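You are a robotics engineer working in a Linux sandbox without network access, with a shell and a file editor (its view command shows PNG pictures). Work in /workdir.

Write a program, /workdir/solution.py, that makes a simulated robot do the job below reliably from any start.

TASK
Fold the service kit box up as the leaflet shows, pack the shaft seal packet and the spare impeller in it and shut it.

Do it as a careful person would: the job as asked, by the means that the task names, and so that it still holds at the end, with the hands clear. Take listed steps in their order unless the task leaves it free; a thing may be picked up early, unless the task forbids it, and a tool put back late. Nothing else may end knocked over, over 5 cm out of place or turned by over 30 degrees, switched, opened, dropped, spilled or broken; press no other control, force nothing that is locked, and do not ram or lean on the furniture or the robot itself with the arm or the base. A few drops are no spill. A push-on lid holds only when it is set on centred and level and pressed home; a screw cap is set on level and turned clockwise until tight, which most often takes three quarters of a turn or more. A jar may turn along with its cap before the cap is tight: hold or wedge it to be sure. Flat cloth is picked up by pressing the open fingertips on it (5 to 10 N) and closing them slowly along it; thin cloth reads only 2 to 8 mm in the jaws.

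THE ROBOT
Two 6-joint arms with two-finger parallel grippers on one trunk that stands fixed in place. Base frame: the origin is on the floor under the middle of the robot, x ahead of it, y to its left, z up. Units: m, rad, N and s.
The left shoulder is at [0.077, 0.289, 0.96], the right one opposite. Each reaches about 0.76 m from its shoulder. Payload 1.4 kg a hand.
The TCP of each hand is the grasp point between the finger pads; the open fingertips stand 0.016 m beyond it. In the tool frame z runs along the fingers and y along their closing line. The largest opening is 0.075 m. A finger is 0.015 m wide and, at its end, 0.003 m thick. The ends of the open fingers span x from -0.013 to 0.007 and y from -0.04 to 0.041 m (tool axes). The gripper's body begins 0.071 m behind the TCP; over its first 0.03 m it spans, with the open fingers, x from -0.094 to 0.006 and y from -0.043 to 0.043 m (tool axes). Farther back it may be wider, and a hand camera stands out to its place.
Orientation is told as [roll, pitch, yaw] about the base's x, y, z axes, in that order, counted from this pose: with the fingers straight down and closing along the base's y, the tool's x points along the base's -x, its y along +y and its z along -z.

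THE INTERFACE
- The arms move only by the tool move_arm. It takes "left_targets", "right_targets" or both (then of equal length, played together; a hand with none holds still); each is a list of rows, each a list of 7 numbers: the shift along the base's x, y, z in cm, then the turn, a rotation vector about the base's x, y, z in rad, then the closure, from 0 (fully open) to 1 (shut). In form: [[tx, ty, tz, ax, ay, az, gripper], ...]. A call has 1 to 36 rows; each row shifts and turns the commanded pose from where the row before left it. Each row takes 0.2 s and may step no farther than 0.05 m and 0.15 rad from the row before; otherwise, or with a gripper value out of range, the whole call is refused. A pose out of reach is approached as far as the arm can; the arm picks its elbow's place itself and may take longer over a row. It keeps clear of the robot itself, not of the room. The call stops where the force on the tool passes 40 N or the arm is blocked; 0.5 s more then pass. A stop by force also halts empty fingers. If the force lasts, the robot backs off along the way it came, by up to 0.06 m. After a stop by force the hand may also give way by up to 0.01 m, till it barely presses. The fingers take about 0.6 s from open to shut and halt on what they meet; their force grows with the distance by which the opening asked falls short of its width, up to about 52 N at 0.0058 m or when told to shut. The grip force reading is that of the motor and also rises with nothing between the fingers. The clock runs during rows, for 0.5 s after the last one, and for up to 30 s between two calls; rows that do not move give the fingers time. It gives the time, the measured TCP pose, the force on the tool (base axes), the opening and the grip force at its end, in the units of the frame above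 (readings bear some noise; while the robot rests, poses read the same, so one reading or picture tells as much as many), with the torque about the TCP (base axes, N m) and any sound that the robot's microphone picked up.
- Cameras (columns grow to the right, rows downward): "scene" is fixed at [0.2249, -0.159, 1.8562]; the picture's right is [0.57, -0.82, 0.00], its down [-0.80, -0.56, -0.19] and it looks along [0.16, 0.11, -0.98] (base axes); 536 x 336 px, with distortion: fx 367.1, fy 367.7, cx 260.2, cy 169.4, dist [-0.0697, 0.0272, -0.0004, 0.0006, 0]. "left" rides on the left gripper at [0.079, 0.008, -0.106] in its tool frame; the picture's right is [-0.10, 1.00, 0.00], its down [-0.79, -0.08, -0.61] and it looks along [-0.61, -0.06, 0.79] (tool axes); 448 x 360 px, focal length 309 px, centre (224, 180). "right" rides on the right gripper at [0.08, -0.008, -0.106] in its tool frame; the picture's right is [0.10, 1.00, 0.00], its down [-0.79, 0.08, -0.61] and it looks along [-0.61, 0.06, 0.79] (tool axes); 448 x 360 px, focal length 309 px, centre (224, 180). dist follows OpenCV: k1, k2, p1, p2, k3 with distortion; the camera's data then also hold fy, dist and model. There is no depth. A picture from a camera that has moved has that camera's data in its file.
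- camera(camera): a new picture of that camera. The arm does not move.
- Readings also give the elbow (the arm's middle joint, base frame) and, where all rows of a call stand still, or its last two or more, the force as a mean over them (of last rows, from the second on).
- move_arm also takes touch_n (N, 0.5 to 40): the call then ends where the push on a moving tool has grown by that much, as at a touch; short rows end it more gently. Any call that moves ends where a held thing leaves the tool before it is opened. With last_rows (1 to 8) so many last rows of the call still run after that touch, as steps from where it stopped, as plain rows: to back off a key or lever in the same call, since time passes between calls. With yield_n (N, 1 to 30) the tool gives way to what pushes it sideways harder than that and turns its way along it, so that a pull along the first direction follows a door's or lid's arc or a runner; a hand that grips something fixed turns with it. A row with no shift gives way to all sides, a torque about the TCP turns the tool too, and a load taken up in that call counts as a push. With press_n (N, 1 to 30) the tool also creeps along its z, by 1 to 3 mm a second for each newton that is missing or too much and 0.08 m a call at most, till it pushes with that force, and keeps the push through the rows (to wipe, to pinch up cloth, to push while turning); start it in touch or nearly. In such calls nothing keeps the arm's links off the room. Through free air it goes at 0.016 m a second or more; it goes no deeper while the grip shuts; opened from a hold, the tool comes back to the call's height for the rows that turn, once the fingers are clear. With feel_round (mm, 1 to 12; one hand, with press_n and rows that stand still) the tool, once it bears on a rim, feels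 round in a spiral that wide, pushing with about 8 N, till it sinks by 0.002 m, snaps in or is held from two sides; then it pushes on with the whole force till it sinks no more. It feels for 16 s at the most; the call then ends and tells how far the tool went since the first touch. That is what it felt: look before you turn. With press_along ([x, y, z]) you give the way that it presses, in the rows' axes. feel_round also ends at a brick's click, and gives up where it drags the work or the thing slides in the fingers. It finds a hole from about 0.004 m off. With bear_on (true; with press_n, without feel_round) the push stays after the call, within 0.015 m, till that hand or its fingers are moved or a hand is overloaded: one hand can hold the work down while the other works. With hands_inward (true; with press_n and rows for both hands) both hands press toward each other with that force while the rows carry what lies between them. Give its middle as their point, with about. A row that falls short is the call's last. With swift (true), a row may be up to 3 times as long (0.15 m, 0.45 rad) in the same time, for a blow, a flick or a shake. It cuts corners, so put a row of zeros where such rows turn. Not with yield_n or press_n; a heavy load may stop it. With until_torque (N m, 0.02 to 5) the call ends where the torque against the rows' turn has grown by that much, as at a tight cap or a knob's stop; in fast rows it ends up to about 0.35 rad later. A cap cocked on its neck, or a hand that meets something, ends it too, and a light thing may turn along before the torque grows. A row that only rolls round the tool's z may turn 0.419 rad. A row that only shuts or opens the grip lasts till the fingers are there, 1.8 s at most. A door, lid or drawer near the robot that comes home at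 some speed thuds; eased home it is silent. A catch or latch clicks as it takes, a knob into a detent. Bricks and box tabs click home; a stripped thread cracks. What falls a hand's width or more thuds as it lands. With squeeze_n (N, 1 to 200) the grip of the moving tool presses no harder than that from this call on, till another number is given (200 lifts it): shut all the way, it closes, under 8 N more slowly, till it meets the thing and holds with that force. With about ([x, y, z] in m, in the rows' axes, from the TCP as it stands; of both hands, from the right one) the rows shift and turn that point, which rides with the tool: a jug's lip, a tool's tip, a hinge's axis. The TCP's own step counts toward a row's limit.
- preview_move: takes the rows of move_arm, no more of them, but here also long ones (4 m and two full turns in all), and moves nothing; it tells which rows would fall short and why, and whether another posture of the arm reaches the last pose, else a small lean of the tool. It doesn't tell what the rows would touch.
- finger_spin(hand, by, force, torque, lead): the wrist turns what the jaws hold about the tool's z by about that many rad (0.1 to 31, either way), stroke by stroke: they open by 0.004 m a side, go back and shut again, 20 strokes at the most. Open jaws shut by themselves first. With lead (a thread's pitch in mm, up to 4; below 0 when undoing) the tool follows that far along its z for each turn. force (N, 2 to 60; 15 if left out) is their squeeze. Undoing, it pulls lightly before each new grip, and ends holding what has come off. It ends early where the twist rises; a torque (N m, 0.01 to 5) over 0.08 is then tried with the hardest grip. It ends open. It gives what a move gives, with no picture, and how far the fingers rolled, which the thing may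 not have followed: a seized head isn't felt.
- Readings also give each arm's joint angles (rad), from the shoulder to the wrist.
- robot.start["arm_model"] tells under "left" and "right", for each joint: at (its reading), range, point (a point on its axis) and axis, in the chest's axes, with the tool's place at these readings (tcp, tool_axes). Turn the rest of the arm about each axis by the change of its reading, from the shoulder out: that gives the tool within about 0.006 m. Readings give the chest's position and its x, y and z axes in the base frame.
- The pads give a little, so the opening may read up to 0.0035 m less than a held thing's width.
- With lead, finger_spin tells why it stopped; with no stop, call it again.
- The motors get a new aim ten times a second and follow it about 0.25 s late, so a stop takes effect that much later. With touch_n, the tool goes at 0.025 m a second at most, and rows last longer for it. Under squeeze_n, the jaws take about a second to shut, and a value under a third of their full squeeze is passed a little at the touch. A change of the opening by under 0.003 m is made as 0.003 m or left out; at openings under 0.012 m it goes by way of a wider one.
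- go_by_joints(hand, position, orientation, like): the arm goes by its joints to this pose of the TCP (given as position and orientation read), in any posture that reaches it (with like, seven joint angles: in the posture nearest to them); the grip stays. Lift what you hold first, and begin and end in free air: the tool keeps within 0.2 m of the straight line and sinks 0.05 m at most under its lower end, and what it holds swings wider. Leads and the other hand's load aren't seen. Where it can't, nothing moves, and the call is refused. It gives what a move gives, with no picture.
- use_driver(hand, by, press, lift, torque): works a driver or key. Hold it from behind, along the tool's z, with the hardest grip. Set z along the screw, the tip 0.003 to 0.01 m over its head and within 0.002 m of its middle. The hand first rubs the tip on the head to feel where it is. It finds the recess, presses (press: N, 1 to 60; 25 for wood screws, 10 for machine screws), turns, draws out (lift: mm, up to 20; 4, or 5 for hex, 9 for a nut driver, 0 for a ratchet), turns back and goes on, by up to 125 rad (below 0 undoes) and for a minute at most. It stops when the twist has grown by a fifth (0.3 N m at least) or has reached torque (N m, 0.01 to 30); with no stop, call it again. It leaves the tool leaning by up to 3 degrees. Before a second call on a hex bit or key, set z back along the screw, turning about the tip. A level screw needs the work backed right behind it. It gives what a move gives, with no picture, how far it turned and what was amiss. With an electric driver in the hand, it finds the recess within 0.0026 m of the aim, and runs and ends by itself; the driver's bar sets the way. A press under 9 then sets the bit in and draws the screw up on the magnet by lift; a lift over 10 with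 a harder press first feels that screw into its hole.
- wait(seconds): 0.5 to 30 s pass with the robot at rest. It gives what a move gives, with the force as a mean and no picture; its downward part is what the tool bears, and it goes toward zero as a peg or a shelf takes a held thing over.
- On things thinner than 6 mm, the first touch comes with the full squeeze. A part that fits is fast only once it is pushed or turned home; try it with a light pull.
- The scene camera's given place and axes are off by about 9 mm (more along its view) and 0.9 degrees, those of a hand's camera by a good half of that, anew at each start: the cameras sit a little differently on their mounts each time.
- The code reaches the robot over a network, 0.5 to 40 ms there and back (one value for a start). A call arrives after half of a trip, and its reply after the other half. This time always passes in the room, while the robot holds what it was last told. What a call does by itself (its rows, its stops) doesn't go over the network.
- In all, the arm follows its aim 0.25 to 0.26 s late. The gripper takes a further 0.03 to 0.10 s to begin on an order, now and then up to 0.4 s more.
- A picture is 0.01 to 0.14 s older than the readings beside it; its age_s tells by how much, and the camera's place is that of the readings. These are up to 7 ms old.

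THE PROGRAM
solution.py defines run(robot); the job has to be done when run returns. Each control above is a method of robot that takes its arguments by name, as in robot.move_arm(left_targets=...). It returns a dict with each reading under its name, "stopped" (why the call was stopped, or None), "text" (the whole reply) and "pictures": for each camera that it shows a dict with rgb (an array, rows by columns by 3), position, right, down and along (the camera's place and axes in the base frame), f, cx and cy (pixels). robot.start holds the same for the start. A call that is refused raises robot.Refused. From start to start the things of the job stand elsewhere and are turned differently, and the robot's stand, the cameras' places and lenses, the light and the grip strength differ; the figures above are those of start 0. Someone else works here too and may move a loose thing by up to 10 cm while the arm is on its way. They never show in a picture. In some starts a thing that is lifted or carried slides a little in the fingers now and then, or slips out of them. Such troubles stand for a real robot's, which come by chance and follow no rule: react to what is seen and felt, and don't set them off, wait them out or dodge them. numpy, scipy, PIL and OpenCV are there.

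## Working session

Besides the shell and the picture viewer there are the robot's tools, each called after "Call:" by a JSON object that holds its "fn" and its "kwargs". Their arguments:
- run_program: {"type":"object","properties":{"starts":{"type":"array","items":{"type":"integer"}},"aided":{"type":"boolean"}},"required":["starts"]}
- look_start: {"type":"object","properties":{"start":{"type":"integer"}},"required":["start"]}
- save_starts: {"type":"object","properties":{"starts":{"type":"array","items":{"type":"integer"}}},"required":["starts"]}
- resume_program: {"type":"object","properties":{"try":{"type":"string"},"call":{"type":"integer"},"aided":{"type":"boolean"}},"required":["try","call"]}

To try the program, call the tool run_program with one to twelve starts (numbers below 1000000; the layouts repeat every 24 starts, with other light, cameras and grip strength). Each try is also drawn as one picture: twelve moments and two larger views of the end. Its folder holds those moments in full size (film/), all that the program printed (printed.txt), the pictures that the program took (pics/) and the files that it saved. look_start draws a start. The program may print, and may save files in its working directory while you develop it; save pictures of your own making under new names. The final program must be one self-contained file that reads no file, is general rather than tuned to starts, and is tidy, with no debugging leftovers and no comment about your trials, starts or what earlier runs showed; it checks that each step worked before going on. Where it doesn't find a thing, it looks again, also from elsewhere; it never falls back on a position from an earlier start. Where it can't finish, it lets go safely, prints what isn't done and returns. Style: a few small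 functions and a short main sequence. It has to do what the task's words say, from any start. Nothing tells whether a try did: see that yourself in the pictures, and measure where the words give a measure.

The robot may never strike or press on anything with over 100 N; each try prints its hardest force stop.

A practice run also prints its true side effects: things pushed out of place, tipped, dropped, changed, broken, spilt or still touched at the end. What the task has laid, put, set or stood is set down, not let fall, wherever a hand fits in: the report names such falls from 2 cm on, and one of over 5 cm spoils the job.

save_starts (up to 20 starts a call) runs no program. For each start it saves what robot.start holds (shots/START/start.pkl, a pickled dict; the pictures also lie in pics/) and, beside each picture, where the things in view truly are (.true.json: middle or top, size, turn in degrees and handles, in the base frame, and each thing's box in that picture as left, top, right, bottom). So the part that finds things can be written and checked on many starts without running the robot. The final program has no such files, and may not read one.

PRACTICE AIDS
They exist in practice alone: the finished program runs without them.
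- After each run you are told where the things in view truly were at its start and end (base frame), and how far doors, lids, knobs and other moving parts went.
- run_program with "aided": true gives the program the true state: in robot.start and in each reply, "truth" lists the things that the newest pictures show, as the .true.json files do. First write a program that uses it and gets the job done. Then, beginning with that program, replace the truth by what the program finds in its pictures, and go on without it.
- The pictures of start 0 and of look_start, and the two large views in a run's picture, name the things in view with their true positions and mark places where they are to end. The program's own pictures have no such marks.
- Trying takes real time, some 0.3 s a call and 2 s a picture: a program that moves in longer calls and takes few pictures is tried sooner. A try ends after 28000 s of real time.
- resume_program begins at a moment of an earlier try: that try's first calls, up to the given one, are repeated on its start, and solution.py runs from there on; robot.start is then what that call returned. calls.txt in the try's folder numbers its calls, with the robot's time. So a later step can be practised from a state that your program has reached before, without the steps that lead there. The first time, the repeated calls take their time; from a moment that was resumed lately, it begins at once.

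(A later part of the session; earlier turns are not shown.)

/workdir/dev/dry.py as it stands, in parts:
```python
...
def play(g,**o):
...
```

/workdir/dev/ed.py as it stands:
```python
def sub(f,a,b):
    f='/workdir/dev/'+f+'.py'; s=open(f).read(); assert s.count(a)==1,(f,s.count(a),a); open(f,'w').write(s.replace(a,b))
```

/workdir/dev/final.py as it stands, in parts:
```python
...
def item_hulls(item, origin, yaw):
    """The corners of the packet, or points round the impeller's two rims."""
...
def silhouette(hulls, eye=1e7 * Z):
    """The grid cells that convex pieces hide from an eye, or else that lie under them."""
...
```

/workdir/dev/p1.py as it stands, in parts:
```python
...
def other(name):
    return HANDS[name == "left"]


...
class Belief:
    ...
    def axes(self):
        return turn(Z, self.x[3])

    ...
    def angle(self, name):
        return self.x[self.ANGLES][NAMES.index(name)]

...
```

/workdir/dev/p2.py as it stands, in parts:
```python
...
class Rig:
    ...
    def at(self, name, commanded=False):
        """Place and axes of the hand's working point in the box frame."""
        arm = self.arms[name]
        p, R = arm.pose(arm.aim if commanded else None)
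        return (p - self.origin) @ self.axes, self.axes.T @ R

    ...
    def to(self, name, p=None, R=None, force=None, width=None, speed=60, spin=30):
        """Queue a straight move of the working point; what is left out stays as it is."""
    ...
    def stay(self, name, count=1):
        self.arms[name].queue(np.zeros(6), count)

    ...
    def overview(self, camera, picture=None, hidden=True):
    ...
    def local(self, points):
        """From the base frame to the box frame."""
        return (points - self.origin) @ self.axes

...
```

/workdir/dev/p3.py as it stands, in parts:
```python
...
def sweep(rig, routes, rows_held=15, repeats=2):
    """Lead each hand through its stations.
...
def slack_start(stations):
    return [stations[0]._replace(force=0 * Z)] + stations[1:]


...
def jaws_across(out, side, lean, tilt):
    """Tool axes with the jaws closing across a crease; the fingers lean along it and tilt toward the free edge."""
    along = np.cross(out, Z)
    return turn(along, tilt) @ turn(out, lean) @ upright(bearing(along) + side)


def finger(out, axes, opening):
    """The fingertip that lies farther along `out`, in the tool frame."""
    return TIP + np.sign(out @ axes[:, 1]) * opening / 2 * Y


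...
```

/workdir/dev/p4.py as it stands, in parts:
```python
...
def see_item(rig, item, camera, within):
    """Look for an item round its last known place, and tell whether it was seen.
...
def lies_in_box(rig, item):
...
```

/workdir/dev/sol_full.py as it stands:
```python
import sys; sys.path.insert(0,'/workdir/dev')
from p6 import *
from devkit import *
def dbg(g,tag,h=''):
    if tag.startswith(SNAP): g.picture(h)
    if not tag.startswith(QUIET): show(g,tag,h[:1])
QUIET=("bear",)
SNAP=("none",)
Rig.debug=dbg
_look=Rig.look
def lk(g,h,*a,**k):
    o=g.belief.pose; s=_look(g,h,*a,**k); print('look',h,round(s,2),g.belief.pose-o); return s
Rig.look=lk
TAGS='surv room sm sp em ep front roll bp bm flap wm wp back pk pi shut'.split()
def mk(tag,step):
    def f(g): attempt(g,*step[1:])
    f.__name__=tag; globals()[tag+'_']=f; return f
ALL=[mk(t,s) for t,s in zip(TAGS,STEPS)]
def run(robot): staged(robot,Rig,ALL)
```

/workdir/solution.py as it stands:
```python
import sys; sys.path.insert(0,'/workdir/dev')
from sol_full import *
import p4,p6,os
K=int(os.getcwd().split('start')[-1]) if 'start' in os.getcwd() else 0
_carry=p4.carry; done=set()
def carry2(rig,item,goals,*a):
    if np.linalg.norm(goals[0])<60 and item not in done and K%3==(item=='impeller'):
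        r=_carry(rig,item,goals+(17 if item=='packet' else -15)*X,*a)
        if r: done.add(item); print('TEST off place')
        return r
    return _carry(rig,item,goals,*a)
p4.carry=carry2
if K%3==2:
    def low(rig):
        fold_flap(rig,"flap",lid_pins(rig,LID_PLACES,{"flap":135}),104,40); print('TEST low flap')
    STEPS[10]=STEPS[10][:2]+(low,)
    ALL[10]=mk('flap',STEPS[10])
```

```bash
cd /workdir/dev; cat p2.py
```

```text
from p1b import *
import re
from itertools import product
from scipy.spatial.distance import cdist
TRUNK = np.array([[x, y, z] for x in (-30, 165) for y in (-400, 400) for z in (802, 862)], float)
POSE_SCALE = vec(14, 14, 4)
BULGES = np.random.default_rng(0).normal(size=(240, 6)) * np.linspace(0, 0.45, 240)[:, None]


# ---------------------------------------------------------------- moving

class Rig:
    """The robot: moves are queued for each hand, in the box frame, and then played together."""

    def __init__(self, robot):
        self.robot = robot
        self.belief = Belief(robot.start)
        self.arms = self.belief.arms
        self.origin, self.axes = np.zeros(3), np.eye(3)
        self.adrift, self.items, self.clicks, self.jolts, self.retries = set(), {}, 0, 0, 0
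        self.table = self.table_depth = self.leaflet = self.vantage = None
        self.leaflet_distance, self.leaflet_lean = np.full(GRID.shape[:2], 999.0), np.zeros(3)
        self.scene_shift = np.zeros(3)
        self.hidden_at_start = self.hidden(View(robot.start["pictures"]["scene"]))

    def vary(self, cost):
        """Costs with some noise on them after a setback, so that another way is tried."""
        return cost + 0.07 * min(self.retries, 5) * np.random.default_rng(self.retries).normal(size=np.shape(cost))

    def use_box_frame(self):
        self.origin, self.axes = self.belief.origin, self.belief.axes

    def at(self, name, commanded=False):
        """Place and axes of the hand's working point in the box frame."""
        arm = self.arms[name]
        p, R = arm.pose(arm.aim if commanded else None)
        return (p - self.origin) @ self.axes, self.axes.T @ R

    def push(self, name):
        return self.arms[name].push() @ self.axes

    def to(self, name, p=None, R=None, force=None, width=None, speed=60, spin=30):
        """Queue a straight move of the working point; what is left out stays as it is."""
        arm = self.arms[name]
        p0, R0 = self.at(name, commanded=True)
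        force0, width0 = arm.force @ self.axes, arm.width
        shift = np.zeros(3) if p is None else p - p0
        rotation = np.zeros(3) if R is None else logm(R @ R0.T)
        more = np.zeros(3) if force is None else force - force0
        seconds = np.linalg.norm([shift / speed, rotation / (spin * DEG), more / 15], axis=1).max()
        count = max(1, int(np.ceil(seconds / 0.2)))
        for u in np.arange(1, count + 1) / count:
            arm.reach(self.origin + self.axes @ (p0 + u * shift), self.axes @ expm(u * rotation) @ R0,
                      self.axes @ (force0 + u * more), width0 if width is None else width0 + u * (width - width0))

    def stay(self, name, count=1):
        self.arms[name].queue(np.zeros(6), count)

    def jaws(self, name, width):
        """Queue a row that only works the jaws, which lasts till they are there."""
        self.stay(name)
        self.arms[name].width = width
        self.stay(name, 2)

    def room(self, balls):
        """How far the balls of an arm keep from the robot's trunk and from the leaflet."""
        x, y, z = np.moveaxis(balls[..., :10, :], -1, 0)
        trunk = np.hypot(np.maximum(x - 165, 0), np.maximum(np.abs(z - 832) - 30, 0))
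        shoulder = np.sqrt((x - 60) ** 2 + (np.abs(y) - 300) ** 2 + (z - 968) ** 2) - 68
        leaflet = 0.9 * lookup(self.leaflet_distance, balls[..., :10, :] - (z[..., None] - TABLE) * self.leaflet_lean, 999)
        return (np.min([trunk, shoulder, leaflet], 0) - RADII[:10]).min(-1)

    def travel(self, name, p, R, width=None):
        """Queue a move through free air, joint by joint, bent as needed to keep high and clear of everything."""
        arm = self.arms[name]
        start = arm.aim + arm.slack(arm.aim)
        goal = solve(arm.shoulder, self.origin + self.axes @ (p - R @ arm.point), self.axes @ R)[0]

        def path(bulge, count):
            u = np.linspace(0, 1, count + 1)[:, None]
            return start + u * (goal - start) + 4 * u * (1 - u) * bulge[..., None, :]

        joints = path(BULGES, 14)
        balls = balls_of(arm.shoulder, joints, arm.opening)
        fixed = self.arms[other(name)].balls().reshape(-1, 3)
        card = self.belief.outline()[::5]
        card = card[card[:, 2] > TABLE + 20]
        gaps = cdist(balls.reshape(-1, 3), np.r_[fixed, card]) - np.r_[RADII, RADII, np.zeros(len(card))]
        room = np.concatenate([gaps.min(1).reshape(balls.shape[:-1]) - RADII, balls[..., 2] - RADII - TABLE - 50,
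                               self.room(balls)[..., None],
                               300 * np.minimum(joints - JOINT_LOW, JOINT_HIGH - joints)], -1)
        wanted = np.minimum(np.minimum(room[0, 0], room[0, -1]) - 3, 35)
        bulge = BULGES[(np.maximum(wanted - room, 0).max(1).sum(1) + 15 * np.linalg.norm(BULGES, axis=1)).argmin()]
        tcp, axes = chain(arm.shoulder, path(bulge, 24))[:2]
        pace = np.maximum(np.linalg.norm(np.diff(tcp, axis=0), axis=1) / 42,
                          np.linalg.norm(logm(axes[1:] @ axes[:-1].swapaxes(1, 2)), axis=1) / 0.125)
        for tcp, axes in zip(*chain(arm.shoulder, path(bulge, int(24 * pace.max()) + 1)[1:])[:2]):
            arm.reach(tcp + axes @ arm.point, axes, np.zeros(3), arm.width if width is None else width)

    def play(self, may_slip=False, **options):
        """Send what is queued. With `may_slip`, the hands go on to their goals when card slides out of the jaws."""
        moving = {name: arm for name, arm in self.arms.items() if arm.rows}
        count = max((len(arm.rows) for arm in moving.values()), default=0)
        for name, arm in moving.items():
            self.stay(name, count - len(arm.rows))
        for first in range(0, count, 36):
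            parts = {name: arm.rows[first:first + 36] for name, arm in moving.items()}
            reply = self.call("move_arm", **{name + "_targets": [row for row, _ in part] for name, part in parts.items()}, **options)
            if reply["stopped"]:
                return self.after_stop(reply["stopped"], may_slip)
            for hand, row, metres in re.findall(r"(left|right) hand out of reach[^(]*\(row (\d+):[^)]*short by ([\d.]+) m", reply["text"]):
                self.adrift.add(hand)
                rest = [r[:6] for arm in moving.values() for r, _ in arm.rows[first + int(row):]]
                if float(metres) > 0.02 or np.any(rest):
                    for name, arm in moving.items():
                        arm.rewind(([arm.done] + [state for _, state in parts[name]])[int(row) - (name == hand)])
                    raise Stuck("a move fell short")
            for name, arm in moving.items():
                arm.done = parts[name][-1][1]
        for arm in moving.values():
            arm.rows = []

    def after_stop(self, why, may_slip):
        self.jolts += "force on the tool" in why
        resumed = may_slip and ("held thing" in why or "force on the tool" in why and self.jolts < 3)
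        for name, arm in self.arms.items():
            goal, force = self.at(name, commanded=True), arm.force @ self.axes
            arm.rest()
            self.adrift.add(name)
            if resumed:
                self.to(name, *goal, force)
        if not resumed:
            raise Stuck("a move was cut short: " + why)
        self.play(may_slip)

    def resync(self, name):
        """In free air, make the commanded pose a known one again."""
        arm = self.arms[name]
        tcp, R = chain(arm.shoulder, arm.joints)[:2]
        orientation = Rotation.from_matrix(R @ upright(180).T).as_euler("xyz")
        arm.rest()
        self.adrift.discard(name)
        self.call("go_by_joints", hand=name, position=list(tcp / 1000), orientation=list(orientation))

    def call(self, control, **arguments):
        try:
            return self.note(getattr(self.robot, control)(**arguments))
        except self.robot.Refused as refusal:
            for name, arm in self.arms.items():
                arm.rewind(arm.done)
                self.adrift.add(name)
            raise Stuck(f"a call was refused: {refusal}")

    def note(self, reply):
        for name, arm in self.arms.items():
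            if name + "_position" in reply:
                arm.read(reply)
        self.clicks += reply.get("text", "").count("click")
        return reply

    def picture(self, camera):
        return self.call("camera", camera=camera)["pictures"][camera]

    def hidden(self, view):
        """The pixels that show the robot itself."""
        return covered(view, [TRUNK] + [hull for arm in self.arms.values() for hull in hand_hulls(arm)], 4)

    def overview(self, camera, picture=None, hidden=True):
        picture = picture or self.picture(camera)
        if camera == "scene":
            view = View(picture, 1000 * np.array(picture["position"]) + self.scene_shift)
        else:
            view = self.belief.hand_view(camera, picture)
        bare = None if self.table is None else self.table & ~self.box_cells(view.position) & ~self.leaflet
        return Overview(view, self.belief.origin[2], hidden & self.hidden(view), bare)

    def box_cells(self, *eye):
        return silhouette(box_hulls(vec(*self.belief.x[:2], TABLE), self.belief.x[3], self.belief.angles), *eye)

    def overhang(self, points):
        """By how much points in the box frame are too near the table's edge to be pressed on."""
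        return np.maximum(15 - lookup(self.table_depth, self.origin + points @ self.axes.T), 0)

    def local(self, points):
        """From the base frame to the box frame."""
        return (points - self.origin) @ self.axes

    def search(self, name, picture, turns, within):
        yaws = self.belief.x[3] + np.arange(-turns, turns + 1, 2)
        return self.overview(name, picture).find_box(self.belief.origin, yaws, self.belief.angles, within)

    def look(self, name, picture=None):
        """Refresh the belief from this hand's camera. If the box is not as expected, search for it round about."""
        picture, belief = picture or self.picture(name), self.belief
        share = belief.see_box(name, picture)
        if share < 0.68:
            place, yaw, agrees = self.search(name, picture, 30, 130)
            if agrees > 0.7:
                kept = belief.x.copy(), belief.cov.copy(), share
                belief.place_box(place, yaw)
                share = belief.see_box(name, picture)
                jump = np.linalg.norm((belief.pose - kept[0][[0, 1, 3]]) / POSE_SCALE)
                print("search", round(kept[2], 2), round(share, 2), round(jump, 1))
                if share < max(kept[2], 0.55) + np.interp(jump, (1.5, 3), (0, 0.14)):
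                    belief.x[:], belief.cov, share = kept
        self.use_box_frame()
        return share

    def joints_for(self, name, p, R):
        """Joint angles and reach margin for poses of the fingertips in the box frame."""
        return solve(self.arms[name].shoulder, self.origin + (p - R @ TIP) @ self.axes.T, self.axes @ R)


def leaning(toward, degrees):
    """The turn that makes fingers that point down point toward a heading."""
    return turn(np.cross(heading(toward), Z), degrees)


def fit_arm(rig, name, shots):
    """Fit the belief to pictures with their joint angles, beginning with each in turn, and keep the best fit.

    Returns the share of the outlines that agrees with it.
    """
    belief, arm = rig.belief, rig.arms[name]
    belief.see_fingertips(name, [picture for picture, _ in shots])
    prior, fits = (belief.x.copy(), belief.cov), []
    for first, guided in product(range(len(shots)), (False, True)):
        belief.x[:], belief.cov = prior
        shares = []
        for picture, arm.joints in shots[first:] + shots[:first]:
            guess = None
            if guided and not shares:
                place, yaw, _ = rig.search(name, picture, 12, 70)
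                guess = vec(*place[:2], yaw)
            shares.append(belief.see_box(name, picture, guess))
        fits.append((np.mean(shares), belief.x.copy(), belief.cov))
    print("fits", np.array([100 * fit[0] for fit in fits]).round())
    agrees, belief.x[:], belief.cov = max(fits, key=lambda fit: fit[0])
    arm.joints = shots[-1][1]
    rig.use_box_frame()
    return agrees


def calibrate(rig, name):
    """Look at the flat blank from several postures to learn where this arm and its camera truly are."""
    axes = np.array([leaning(toward, lean) @ upright(side) for lean in (10, 28)
                     for toward in range(0, 360, 45) for side in range(0, 360, 30)])
    sight = axes @ rig.arms[name].mount[1][:, 2]

    def usable(spot):
        places = vec(*spot, 110) - 40 * axes[:, :, 2] * [1, 1, 0]
        joints, margin = rig.joints_for(name, places, axes)
        room = rig.room(balls_of(rig.arms[name].shoulder, joints, OPEN))
        on_blank = np.linalg.norm((places + 90 * sight - 50 * Y) * [1, 0.6, 0], axis=1) < 150
        fine = (margin > 0.12) & (np.abs(joints[:, 5]) < 1.4) & (room > 30) & on_blank
        return min(fine.sum(), 40) - np.linalg.norm(spot) / 10, places[fine], axes[fine], joints[fine]

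    options = [option for option in map(usable, product(range(-180, 61, 60), range(-160, 81, 40))) if len(option[1]) > 4]
    if not options:
        raise Stuck(f"the blank is out of the {name} arm's reach")
    _, places, axes, joints = max(options, key=lambda option: option[0])
    wrists = joints[:, 3:] * [1, 1, 0.5]
    chosen = [np.linalg.norm(wrists - wrists.mean(0), axis=1).argmin()]
    while len(chosen) < 5:
        chosen.append(np.linalg.norm(wrists[:, None] - wrists[chosen], axis=2).min(1).argmax())
    shots = []
    for i in chosen[:1] + sorted(chosen[1:], key=lambda i: joints[i, 5]):
        rig.travel(name, places[i], axes[i], width=OPEN)
        rig.stay(name)
        rig.play()
        shots.append((rig.picture(name), rig.arms[name].joints))
    if fit_arm(rig, name, shots) < 0.6:
        raise Stuck(f"the {name} hand's camera does not find the blank")
```

```bash
cd /workdir/dev; cat p1b.py; grep -h 'inside impeller' ../runs/12[4-9]_*/log.txt ../runs/130_*/log.txt | awk '{print $(NF-1)}' | sort -n | tr '\n' ' '; echo;  grep -h 'inside packet' ../runs/12[4-9]_*/log.txt ../runs/130_*/log.txt | awk '{print $(NF-1)}' | sort -n | tr '\n' ' '; awk '/== pk/{f=1} /== pi/{f=0} f' ../runs/130_start1240/log.txt | grep -v -E '^look' | cut -c1-175 | head -40
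```

```text
from p1 import *


# ---------------------------------------------------------------- the table seen from above

CELL = 4.0
GRID = np.stack([*np.meshgrid(np.arange(0, 1000, CELL), np.arange(-600, 720, CELL), indexing="ij"),
                 np.full((250, 330), TABLE)], -1)


def cells(points):
    """Column and row in the grid."""
    return ((points[..., :2] - GRID[0, 0, :2]) / CELL)[..., ::-1]


def disc(radius):
    return cv2.getStructuringElement(cv2.MORPH_ELLIPSE, (2 * int(radius) + 1,) * 2)


def grown(mask, radius):
    return cv2.dilate(mask.astype(np.uint8), disc(radius)) > 0


def blobs(mask, smallest_radius):
    """The connected parts of a mask, largest first, without what is thin."""
    _, labels, stats, _ = cv2.connectedComponentsWithStats(
        cv2.morphologyEx(mask.astype(np.uint8), cv2.MORPH_OPEN, disc(smallest_radius)))
    return [labels == 1 + i for i in np.argsort(-stats[1:, cv2.CC_STAT_AREA])[:12]]


def filled(mask):
    """The convex hull of a mask."""
    hull = np.zeros(mask.shape, np.uint8)
    if mask.any():
        cv2.fillConvexPoly(hull, cv2.convexHull(cv2.findNonZero(mask.astype(np.uint8))), 1)
    return hull > 0


def distance_to(mask):
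    return CELL * np.minimum(cv2.distanceTransform((~mask).astype(np.uint8), cv2.DIST_L2, 5), 500)


def table_tones(warmth, lightness, yellowness):
    """The tones of the table, which is the coolest large and bright area."""
    bright = lightness > np.percentile(lightness, 90) - 0.6
    counts, edges = np.histogram(warmth[bright], np.arange(-0.6, 1, 0.01))
    counts = gaussian_filter(counts.astype(float), 1.5)
    peaks = (counts >= np.roll(counts, 1)) & (counts >= np.roll(counts, -1)) & (counts > 0.3 * counts.max())
    tone = edges[peaks.argmax()] + 0.005
    plain = bright & (np.abs(warmth - tone) < 0.03)
    return (tone, np.median(lightness[plain]), np.median(yellowness[plain])) if plain.any() else (0, 0, 0)


SIZES = {"packet": vec(70, 50, 18), "impeller": vec(54, 54, 16)}


def item_hulls(item, origin, yaw):
    """The corners of the packet, or points round the impeller's two rims."""
    if item == "packet":
        rim = np.array([heading(a) for a in (45, 135, 225, 315)]) * SIZES[item] / np.sqrt(2)
    else:
        rim = np.array([heading(a) for a in range(0, 360, 30)]) * SIZES[item] / 2
    return [vec(*origin[:2], TABLE) + np.r_[rim, rim + SIZES[item] * Z] @ turn(Z, yaw).T]


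def silhouette(hulls, eye=1e7 * Z):
    """The grid cells that convex pieces hide from an eye, or else that lie under them."""
    mask = np.zeros(GRID.shape[:2], np.uint8)
    for hull in hulls:
        ray = hull - eye
        spots = cells(eye + ray * (TABLE - eye[2]) / np.minimum(ray[:, 2:], -10))
        cv2.fillConvexPoly(mask, cv2.convexHull(np.round(16 * spots).astype(np.int32)), 1, shift=4)
    return mask > 0


def lookup(image, points, outside=0.0):
    return sample(image, cells(points), outside)


class Overview:
    """A picture laid out on the table's plane, in tones relative to the table's own."""

    def __init__(self, view, height, hidden, bare):
        self.eye = view.position - (height - TABLE) * Z
        uv = view.project(GRID + (height - TABLE) * Z)
        self.seen = (sample(hidden.astype(np.float32), uv, 1) < 0.5) & ((GRID - self.eye) @ view.axes[:, 2] > 30)
        warmth, lightness, yellowness = (sample(image, uv) for image in tones(view))
        self.clipped, glare = sample(view.rgb.max(2), uv) > 244, sample(view.rgb[..., 2], uv) > 246
        white = sample(view.rgb[..., 1], uv) > 244
        if bare is None or np.sum(bare & self.seen & ~glare) < 300:
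            bare = (GRID[..., 0] > 300) & (GRID[..., 0] < 750) & (np.abs(GRID[..., 1]) < 400)
        bare = bare & self.seen & ~glare
        tone = table_tones(warmth[bare], lightness[bare], yellowness[bare]) if bare.any() else (0, 0, 0)
        self.warmth = np.where(glare, 0, warmth - tone[0])
        self.lightness, self.yellowness = lightness - tone[1], yellowness - tone[2]
        white &= self.lightness > 0.15
        self.glint = white & ~grown(cv2.morphologyEx(white.astype(np.uint8), cv2.MORPH_OPEN, disc(9)), 4)
        pale = np.interp(sample(view.rgb[..., 0], uv), (235, 252), (0.33, 0.2))
        self.card = np.where(self.lightness > -1.6, np.clip((self.warmth - pale) / 0.1, -1, 1), -0.3) * self.seen

    def match(self, evidence, hulls, origin, yaws, within):
        """The place and yaw at which a thing's silhouette covers the most evidence, and how much of it agrees."""
        column, row = np.clip(np.round(cells(origin)), 0, vec(*GRID.shape[1::-1]) - 1).astype(int)
        origin, best = GRID[row, column], (-np.inf,)
        near = np.pad((np.linalg.norm(GRID - origin, axis=2) < within)[1:-1, 1:-1], 1)
        for yaw in yaws:
            shape = silhouette(hulls(origin, yaw), self.eye)
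            kernel = 2 * shape.astype(np.float32) - grown(shape, 4)
            rows, columns = np.nonzero(kernel)
            top, left = rows.min(initial=row), columns.min(initial=column)
            kernel = kernel[top:rows.max(initial=row) + 1, left:columns.max(initial=column) + 1]
            response = cv2.filter2D(evidence.astype(np.float32), -1, kernel, anchor=(int(column - left), int(row - top)),
                                    borderType=cv2.BORDER_CONSTANT)
            i, j = np.unravel_index(np.where(near, response, -np.inf).argmax(), near.shape)
            if response[i, j] > best[0]:
                best = response[i, j], yaw, GRID[i, j] + CELL * vec(peak(*response[i - 1:i + 2, j]), peak(*response[i, j - 1:j + 2]), 0)
        _, yaw, place = best
        shape = silhouette(hulls(place, yaw), self.eye)
        return place, yaw, np.sum(evidence[shape] > 0.3) / max(np.sum(shape & self.seen), 0.4 * shape.sum(), 1)

    def find_box(self, origin, yaws, angles, within):
        return self.match(self.card, lambda place, yaw: box_hulls(place, yaw, angles), origin, yaws, within)

    def find_angle(self, belief, panel):
        """The angle of one crease that best explains where card is seen; near the expected one if in doubt."""
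        def evidence(angle):
            angles = np.where(np.array(NAMES) == panel, angle, belief.angles)
            shape = silhouette(box_hulls(vec(*belief.x[:2], TABLE), belief.x[3], angles), self.eye)
            return self.card[shape].sum() - 0.5 * abs(angle - belief.angle(panel))

        return max(range(-40 * ("ear" in panel), 111, 5), key=evidence)

    def find_item(self, item, origin, allowed, within, far=False):
        """The blue packet or the brass impeller, which may glint white; from afar, brass can't be told from card."""
        brass = np.maximum(self.warmth - 0.05 if far else self.yellowness - 0.1, self.glint)
        colour = -self.warmth - 0.06 if item == "packet" else brass
        solid = cv2.morphologyEx(np.clip(colour / 0.08, 0, 1) * (self.seen & allowed), cv2.MORPH_CLOSE, disc(2))
        evidence = (1.3 * solid - 0.3) * (self.seen & allowed)
        for reach in (within, 30):
            origin, yaw, agrees = self.match(evidence, lambda place, yaw: item_hulls(item, place, yaw), origin,
                                             range(0, 180 if item == "packet" else 1, 4), reach)
        return origin, yaw, agrees

    def find_table(self, box):
        """The bare part of the table's top that is in view, round the cells that the box hides."""
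        bare = self.seen & (self.lightness > -0.6) & (np.abs(self.warmth) < 0.06)
        near = grown(box, 25)
        return max(blobs(bare | box, 3), key=lambda blob: np.sum(blob & bare & near), default=box) & ~grown(box, 3)

    def find_leaflet(self, box, table):
        cream = self.seen & (self.lightness > -0.6) & (self.warmth > 0.08) & ~grown(box, 5)
        cream &= filled(table | (GRID[..., 0] + GRID[..., 1] / 2 > 700))
        cream = cv2.morphologyEx(cream.astype(np.uint8), cv2.MORPH_OPEN, disc(1)) > 0
        parts, near = blobs(cream | grown(cream, 10) & self.clipped, 2), distance_to(box) < 350
        return filled(max(parts, key=lambda part: np.sum(part & near & filled(table)), default=np.zeros_like(box)))
-4.4] -4.3] -4.1] -3.5] -3.5] -3.3] -2.9] -2.9] -2.9] -2.8] -2.4] -2.4] -1.6] -1.5] -1.2] -0.9] -0.7] -0.7] -0.7] -0.6] -0.6] -0.6] 0.0 ] ] 0.53 0.64 0.66 0.69 0.69 0.73 0.76 0.78 0.78 0.8 0.8 0.8 0.81 0.82 0.82 0.82 0.82 0.85 0.88 
-4.5] -4.5] -4.5] -4.5] -4.5] -4.3] -4.1] -3.7] -3.6] -3.5] -3.5] -3.4] -3.4] -3.3] -3.1] -2.9] -2.9] -2.8] -2.8] -2.8] -2.7] -2.5] -2.5] -2.5] -2.4] -2.3] -1.8] -1.7] -1.7] -1.6] -1.5] -1.4] -1.4] -1.3] -1.2] -1.1] -1.1] -0.6] 0.0 0.0 0.0 0.0 0.0 0.0 0.0 0.0 0.0 0.0 0.0 0.0 0.0 ] ] 0.45 0.56 0.65 0.65 0.66 0.67 0.67 0.68 0.69 0.69 0.7 0.7 0.7 0.71 0.71 0.72 0.72 0.73 0.73 0.74 0.74 0.75 0.76 0.85 0.86 0.86 0.86 0.87 0.87 0.87 0.88 0.89 0.89 504 == pk box[408  37 741] 14 t0 bk=41 s-=90 be-=88 s+=89 be+=88 fr=90 w-=88 fe-=90 tp=83 w+=97 fe+=90 fl=60 in=96 | est[407.2  23.7 742.1  11.6] s-=91 s+=90 fe-=90 fe+=90 be-
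carry impeller right -0.68 [ 177.5 -232.7    2.5] [ 4.2 -0.  -9.1] [-54.7   3.    5.5] [-9.1  0.  -4.2]
carry impeller right 1.04 [ 178.3 -232.7    3. ] [ 5.  -0.  -8.7] [  77.3 -243.4    3. ] [-8.7  0.  -5. ]
see impeller right [ 595.2 -182.1] 0 0.73
carry impeller right 1.12 [ 145.3 -239.4    2.1] [ 3.4 -0.  -9.4] [  75.8 -243.4    2.1] [-9.4  0.  -3.4]
see impeller right [ 594.  -180.7] 0 0.65
carry impeller right 1.12 [ 144.3 -237.8    2.1] [ 3.4 -0.  -9.4] [  75.8 -243.4    2.1] [-9.4  0.  -3.4]
509 down r:137,-237,-3 P1,-0,-2 w75.0 g0
510 gripped r:138,-237,-2 P1,-0,-1 w50.8 g16
   ! 511 ['stopped in row 5 (right hand): the held thing left the tool; the commanded pose is now the measured one']
511 SETBACK a move was cut short: stopped in row 5 (right hand): the held thing left the tool; the commanded pose is now the measured one l:-78,423,191 P0,-0,-2 w75.0 g0
again [411.6  20.7 740. ] 13.61323988371462 0.85
peer right 0.99 [210   0]
inside impeller [34.  -4.3 -2.1] 0.53 -11
```

```bash
cd /workdir/dev; for f in ../runs/12[4789]_*/log.txt ../runs/130_*/log.txt; do echo -n "$(basename $(dirname $f) | sed s/start//): "; grep -E ' (tucked|pressed) ' $f | head -4 | sed -E 's/^[0-9]+ (t|p)[a-z]+ [lr]:(-?[0-9]+),(-?[0-9]+),(-?[0-9]+).*/\1 \3,\4/' | tr '\n' ' '; echo; done | paste - - | column -t -s$'\t' | cut -c1-170
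```

```text
bash: column: command not found
```

```bash
cd /workdir/dev; for f in ../runs/12[4789]_*/log.txt ../runs/130_*/log.txt; do echo -n "$(basename $(dirname $f) | sed s/start//): "; grep -E ' (tucked|pressed) ' $f | head -4 | sed -E 's/^[0-9]+ (t|p)[a-z]+ [lr]:(-?[0-9]+),(-?[0-9]+),(-?[0-9]+).*/\1\3,\4/' | tr '\n' ' '; echo; done | paste - - | cut -c1-170
```

```text
124_51: t-64,55 p-31,47 	124_54: t-62,55 p-30,49 
124_55: t-62,57 p-31,49 	124_56: 
124_57: t-63,57 p-35,48 	124_59: t-63,56 p-31,49 
124_62: t-63,57 p-29,50 	124_63: t-62,57 p-30,49 
124_68: t-63,56 p-29,50 	124_69: t-62,55 p-33,49 
124_70: t-63,56 p-29,49 	124_71: 
127_1201: t-63,54 p-30,50 	127_1211: t-63,57 p-32,48 
127_1212: t-61,56 p-29,51 	127_1213: t-63,58 p-29,50 
127_1214: t-64,55 p-28,49 	127_1215: t-63,55 p-30,49 
127_1216: t-62,56 p-28,61 t-63,57 p-28,66 	127_1217: t-63,55 p-30,49 
130_1218: t-64,55 p-27,71 t-64,57 p-31,50 	130_1219: t-63,56 p-29,49 
130_1220: t-60,55 p-30,49 	130_1221: t-62,54 p-28,64 
130_1222: t-56,58 p-27,50 	130_1223: t-63,79 p-29,57 t-59,61 p-28,57 
130_1224: t-63,54 p-29,49 	130_1226: t-63,53 p-29,49 
130_1228: t-63,56 p-29,51 	130_1231: t-63,56 p-31,49 
130_1235: t-82,59 p-26,58 t-60,61 p-28,57 	130_1240: t-59,58 p-29,48 
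```

```bash
cd /workdir/dev; for i in 1 1b 2 3 4 5 6; do cp p$i.py p${i}_130.py; done; cp p3_129.py p3.py; cat > e1.py <<'E'
from ed import sub
sub('p3','''# a point on its crease, the direction to its free edge, its length, the force that bends it there, places along it,
# and the angle at which it rests
Flap = namedtuple("Flap", "crease out length bend slides rest", defaults=[0])
FLAPS = {"flap": Flap(FLAP * Y, Y, 44.7, 4.2, (-35, 0, 35)), "front": Flap(-END * Y, -Y, 109.2, 2.3, (-12, 0, 12))}
for _m, _tag in ((1, "+"), (-1, "-")):
    FLAPS["side" + _tag] = Flap(_m * SIDE * X, _m * X, 53.5, 3.7, (-40, -20, 0, 20, 40))
    FLAPS["wing" + _tag] = Flap(_m * WING * X + 215 * Y, _m * X, 45.5, 4.2, (-20, -8, 4))
''','''# a point on its crease, the direction to its free edge, its length, the force that bends it there, the share of that
# force that it needs near upright, places along it, and the angle at which it rests
Flap = namedtuple("Flap", "crease out length bend share slides rest", defaults=[0])
FLAPS = {"flap": Flap(FLAP * Y, Y, 44.7, 4.2, 0.62, (-35, 0, 35)), "front": Flap(-END * Y, -Y, 109.2, 2.3, 1, (-12, 0, 12))}
for _m, _tag in ((1, "+"), (-1, "-")):
    FLAPS["side" + _tag] = Flap(_m * SIDE * X, _m * X, 53.5, 3.7, 1, (-40, -20, 0, 20, 40))
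    FLAPS["wing" + _tag] = Flap(_m * WING * X + 215 * Y, _m * X, 45.5, 4.2, 0.78, (-20, -8, 4))
''')
sub('p3','crease, out, length, bend, _, rest = flap','crease, out, length, bend, share, _, rest = flap')
sub('p3','''        push = bend * np.clip((angle - rest) / (0.575 * rest + 10), 0, 1)
''','''        push = bend * np.clip((angle - rest) / (0.575 * rest + 10), 0, np.interp(angle, (35, 70, 85, 108), (1, share, share, 1)))
''')
sub('p3','''        sweep(rig, {name: slack_start(stations)}, 0)
        bear_down''','''        sweep(rig, {name: slack_start(stations)}, 0, 0)
        bear_down''')
sub('p6','{"flap": 135}), 135, 60)','{"flap": 135}), 135, 66)')
sub('p2','self.adrift, self.items, self.clicks, self.jolts, self.retries = set(), {}, 0, 0, 0','self.adrift, self.items, self.packed, self.clicks, self.jolts, self.retries = set(), {}, {}, 0, 0, 0')
sub('p4','''    floor = (np.abs(rig.local(GRID)[..., :2]) < (SIDE, END)).all(-1)
''','''    others = [hull for n, pose in rig.packed.items() if n != item for hull in item_hulls(n, *pose)]
    floor = (np.abs(rig.local(GRID)[..., :2]) < (SIDE, END)).all(-1) & ~silhouette(others, overview.eye)
''')
sub('p4','inside = rig.retries and lies_in_box(rig, item)','inside = rig.retries and not see_item(rig, item, "scene", 1000) and lies_in_box(rig, item)')
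sub('p4','    del rig.items[item]','    rig.packed[item] = rig.items.pop(item)')
sub('p5','''    rig.debug("tucked", front)
    rig.arms[front].point = finger(Y, stop.axes, 41)
    level = jaws_across(-Y, *tucking[1:], 3)
    rig.to(front, R=level, force=-5 * Z, width=56)
    rig.to(rear, force=-1.5 * Y)
    rig.play(may_slip=True)
    rig.debug("shifted", front)
    rig.arms[front].point = finger(Y, level, 57)
    rig.to(front, vec(tucking[0], -35, 55), force=-7 * Z, speed=20)
    rig.to(front, force=-13 * Z)
    rig.stay(front, 40)
    rig.play(may_slip=True)
    rig.debug("pressed", front)
    height = rig.at(front)[0][2]
    rig.to(rear,''','''    rig.debug("tucked", front)
    _, y, z = rig.at(front)[0]
    height = push_home(rig, front, *tucking) if y > 3 - END and z < 68 else np.inf
    rig.to(rear,''')
sub('p5','''def tuck_lid(rig):
''','''def push_home(rig, name, slide, side, lean):
    """Once the flap is in, press the lid down with the finger that is over it. Returns the height to which it goes."""
    level = jaws_across(-Y, side, lean, 3)
    rig.arms[name].point = finger(Y, level, 41)
    rig.to(name, R=level, force=-5 * Z, width=56)
    rig.to(other(name), force=-1.5 * Y)
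    rig.play(may_slip=True)
    rig.debug("shifted", name)
    rig.arms[name].point = finger(Y, level, 57)
    rig.to(name, vec(slide, -35, 55), force=-7 * Z, speed=20)
    rig.to(name, force=-13 * Z)
    rig.stay(name, 40)
    rig.play(may_slip=True)
    rig.debug("pressed", name)
    return rig.at(name)[0][2]


def tuck_lid(rig):
''')
sub('p5','''    height = tuck_lid(rig)
    for _ in range(3):''','''    flap = rig.belief.angle("flap")
    height = tuck_lid(rig)
    for _ in range(3):''')
sub('p5','("flap", 78)):','("flap", flap)):')
E
python e1.py; grep -n "Flap(\|Station(" p*.py | grep -v '_' | head; cp sol_full.py ../solution.py; python -c "import p6"; cat dry.py | head -40
```

```text
p3.py:443:FLAPS = {"flap": Flap(FLAP * Y, Y, 44.7, 4.2, 0.62, (-35, 0, 35)), "front": Flap(-END * Y, -Y, 109.2, 2.3, 1, (-12, 0, 12))}
p3.py:469:        stations.append(Station(crease + place, axes, opening, finger(out, axes, opening), T @ Z if angle < 50 else None,
p3.py:603:            stations.append(Station(R @ (spot * [m, n, 1]) + t, leaning(toward, lean) @ upright(toward + side),
p3.py:691:    return Station(place - (back @ normal).max() * normal, axes, opening, finger(Y, axes, opening), None, vec(0, ahead, -down))
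p5.py:48:    return Station(place, axes, SHUT, TIP + 4 * np.sign(-axes[1, 1]) * Y, None, push * R @ (Z - 0.45 * (radius > 40) * Y))
p5.py:53:    return Station(vec(slide, side * (END + CARD / 2), 43), axes, SHUT, TIP - 4 * side * np.sign(axes[1, 1]) * Y,
p5.py:64:    return Station(R @ vec(slide, FLAP + 29, 0) + t, axes, 40, finger(-Y, axes, 41), None, R @ vec(0, along, across))
"dry run: python3 dev/dry.py CHECKPOINT stage... ; arms follow their aims exactly"
import sys; sys.path.insert(0,'/workdir/dev'); sys.path.insert(0,'/workdir')
import solution as S, pickle, collections, time
from solution import *
import p3,p4,p5,p6
class Fake:
    Refused=KeyError; wait=lambda s,**k:{}
    n=0; clock=0; T={}; last=collections.defaultdict(lambda:9.0)
def play(g,**o):
    g.secs+=0.5+0.2*max(len(a.rows) for a in g.arms.values())
    for h,a in g.arms.items():
        r=np.array([x for x,_ in a.rows]); a.rewind(a.state())
        if len(r):
            a,b=np.linalg.norm(r[:,:3],axis=1).max(),np.linalg.norm(r[:,3:6],axis=1).max()
            if a>5 or b>0.15: print('  ROW TOO LONG',h,a,b)
        arm=g.arms[h]; arm.joints=arm.aim; arm.opening=arm.width if arm.width>0 else 52 if sys._getframe(1).f_globals['__name__']=='p4' else 2.3
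    gap=(cdist(*(balls_of(a.shoulder,a.sent,a.opening) for a in g.arms.values()))-RADII-RADII[:,None]).min()
    if gap<15: print('  GAP',round(gap))
    g.clicks+=sys._getframe(1).f_code.co_name=='click_tabs'
class OV:
    def find_angle(s,b,p): return b.angle(p)
    def find_box(s,o,y,*a): return o,np.mean(y),1
    def find_item(s,i,o,*a,**k): return o,0,float(sys._getframe(2).f_code.co_name!='lid_angle')
Rig.play=play; Rig.picture=lambda g,c:None; Rig.look=lambda g,h,p=None,**k:(g.use_box_frame(),1)[1]; Rig.debug=lambda g,t,*a:t.startswith('SETB') and print(t); Rig.overview=lambda *a:OV()
g=pickle.load(open('/workdir/dev/ck/'+sys.argv[1]+'.pkl','rb'))[0]; g.robot=Fake(); g.secs=0; g.clicks=0
for h,a in g.arms.items(): a.cal=g.belief.x[g.belief.CAL[h]]; a.rewind(a.state())
p4.see_item=p6.see_item=lambda *a:True
pr=print; p4.draw_in=lambda g,i:(lambda d:(pr("draw",i,d[1],round(d[0],2),d[4]),g.items.update({i:(g.items[i][0]+g.axes@d[4],g.items[i][1])})))(p4.plan_draw(g,i))
import builtins; builtins.print=lambda *a,**k: None if a and str(a[0]).startswith(('look','measure','inside','again')) else pr(*a,**k)
for n in sys.argv[2:]:
    t=time.time(); getattr(S,n+"_")(g); print("==",n,round(time.time()-t,1),round(g.secs),*[p[0][:2].round() for p in g.items.values()]); g.secs=0
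```

```bash
cd /workdir/dev; cat > e1.py <<'E'
from ed import sub
sub('p4','others = [hull for n, pose in rig.packed.items() if n != item for hull in item_hulls(n, *pose)]','others = [rig.origin + hull @ rig.axes.T for n, hull in rig.packed.items() if n != item]')
sub('p4','    rig.packed[item] = rig.items.pop(item)','    rig.packed[item] = rig.local(item_hulls(item, *rig.items.pop(item))[0])')
E
python e1.py; ls ck | grep 130_start1228 | tr '\n' ' '; sed -i 's/g.robot=Fake(); /g.robot=Fake(); g.packed={}; /' dry.py; cd ..; python dev/dry.py 130_start1228_bm flap wm wp back pk pi shut 2>&1 | tail -22 | cut -c1-150
```

```text
130_start1228_back.key 130_start1228_back.pkl 130_start1228_bm.key 130_start1228_bm.pkl 130_start1228_bp.key 130_start1228_bp.pkl 130_start1228_em.key 130_start1228_em.pkl 130_start1228_ep.key 130_start1228_ep.pkl 130_start1228_flap.key 130_start1228_flap.pkl 130_start1228_front.key 130_start1228_front.pkl 130_start1228_pi.key 130_start1228_pi.pkl 130_start1228_pk.key 130_start1228_pk.pkl 130_start1228_roll.key 130_start1228_roll.pkl 130_start1228_room.key 130_start1228_room.pkl 130_start1228_shut.key 130_start1228_shut.pkl 130_start1228_sm.key 130_start1228_sm.pkl 130_start1228_sp.key 130_start1228_sp.pkl 130_start1228_surv.key 130_start1228_surv.pkl 130_start1228_wm.key 130_start1228_wm.pkl 130_start1228_wp.key 130_start1228_wp.pkl peer left 0.95 [165.   0.]
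coarse 42.0 == back 0.6 90 [ 561. -216.] [ 730. -178.]
carry packet right 1.14 [ 109.1 -262.8    1. ] [ 1.7  0.  -9.8] [30.2  3.   4. ] [-9.8  0.  -1.7]
carry packet right 1.14 [ 109.1 -262.8    1. ] [ 1.7  0.  -9.8] [30.2  3.   4. ] [-9.8  0.  -1.7]
peer right 0.88 [210  12]
Traceback (most recent call last):
  File "/workdir/dev/dry.py", line 31, in <module>
    t=time.time(); getattr(S,n+"_")(g); print("==",n,round(time.time()-t,1),round(g.secs),*[p[0][:2].round() for p in g.items.values()]); g.secs=0
                   ~~~~~~~~~~~~~~~~^^^
  File "/workdir/solution.py", line 16, in f
    def f(g): attempt(g,*step[1:])
              ~~~~~~~^^^^^^^^^^^^^
  File "/workdir/dev/p6.py", line 237, in attempt
    return step(rig, *arguments)
  File "/workdir/dev/p4.py", line 298, in pack
    inside = lies_in_box(rig, item)
  File "/workdir/dev/p4.py", line 279, in lies_in_box
    pose = find_in_box(rig, item, rig.overview(name, picture))
  File "/workdir/dev/p4.py", line 268, in find_in_box
    floor = (np.abs(rig.local(GRID)[..., :2]) < (SIDE, END)).all(-1) & ~silhouette(others, overview.eye)
                                                                                           ^^^^^^^^^^^^
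AttributeError: 'OV' object has no attribute 'eye'
```

```bash
cd /workdir/dev; sed -i 's/^class OV:/class OV:\n    eye=1e7*Z/' dry.py; cd ..; python dev/dry.py 130_start1228_back pk pi shut 2>&1 | tail -12 | cut -c1-150
```

```text
peer right 0.88 [210  12]
== pk 1.4 128 [ 730. -178.]
carry impeller right -3.55 [ 284.7 -251.7    4.2] [ 7.1 -0.  -7.1] [-36.    3.    7.2] [-7.1  0.  -7.1]
draw impeller right 0.12 [-170.   -2.    0.]
carry impeller right 1.13 [ 108.9 -253.7    1. ] [ 1.7 -0.  -9.8] [-41.8   3.    4. ] [-9.8  0.  -1.7]
carry impeller right 1.13 [ 108.9 -253.7    1. ] [ 1.7 -0.  -9.8] [-41.8   3.    4. ] [-9.8  0.  -1.7]
peer right 0.99 [210   0]
== pi 0.9 22
left 0.94 (0, 180, 0)
right 0.97 (0, 0, 0)
peer right 0.96 [195.   0.]
coarse 90.0 == shut 0.5 86
```

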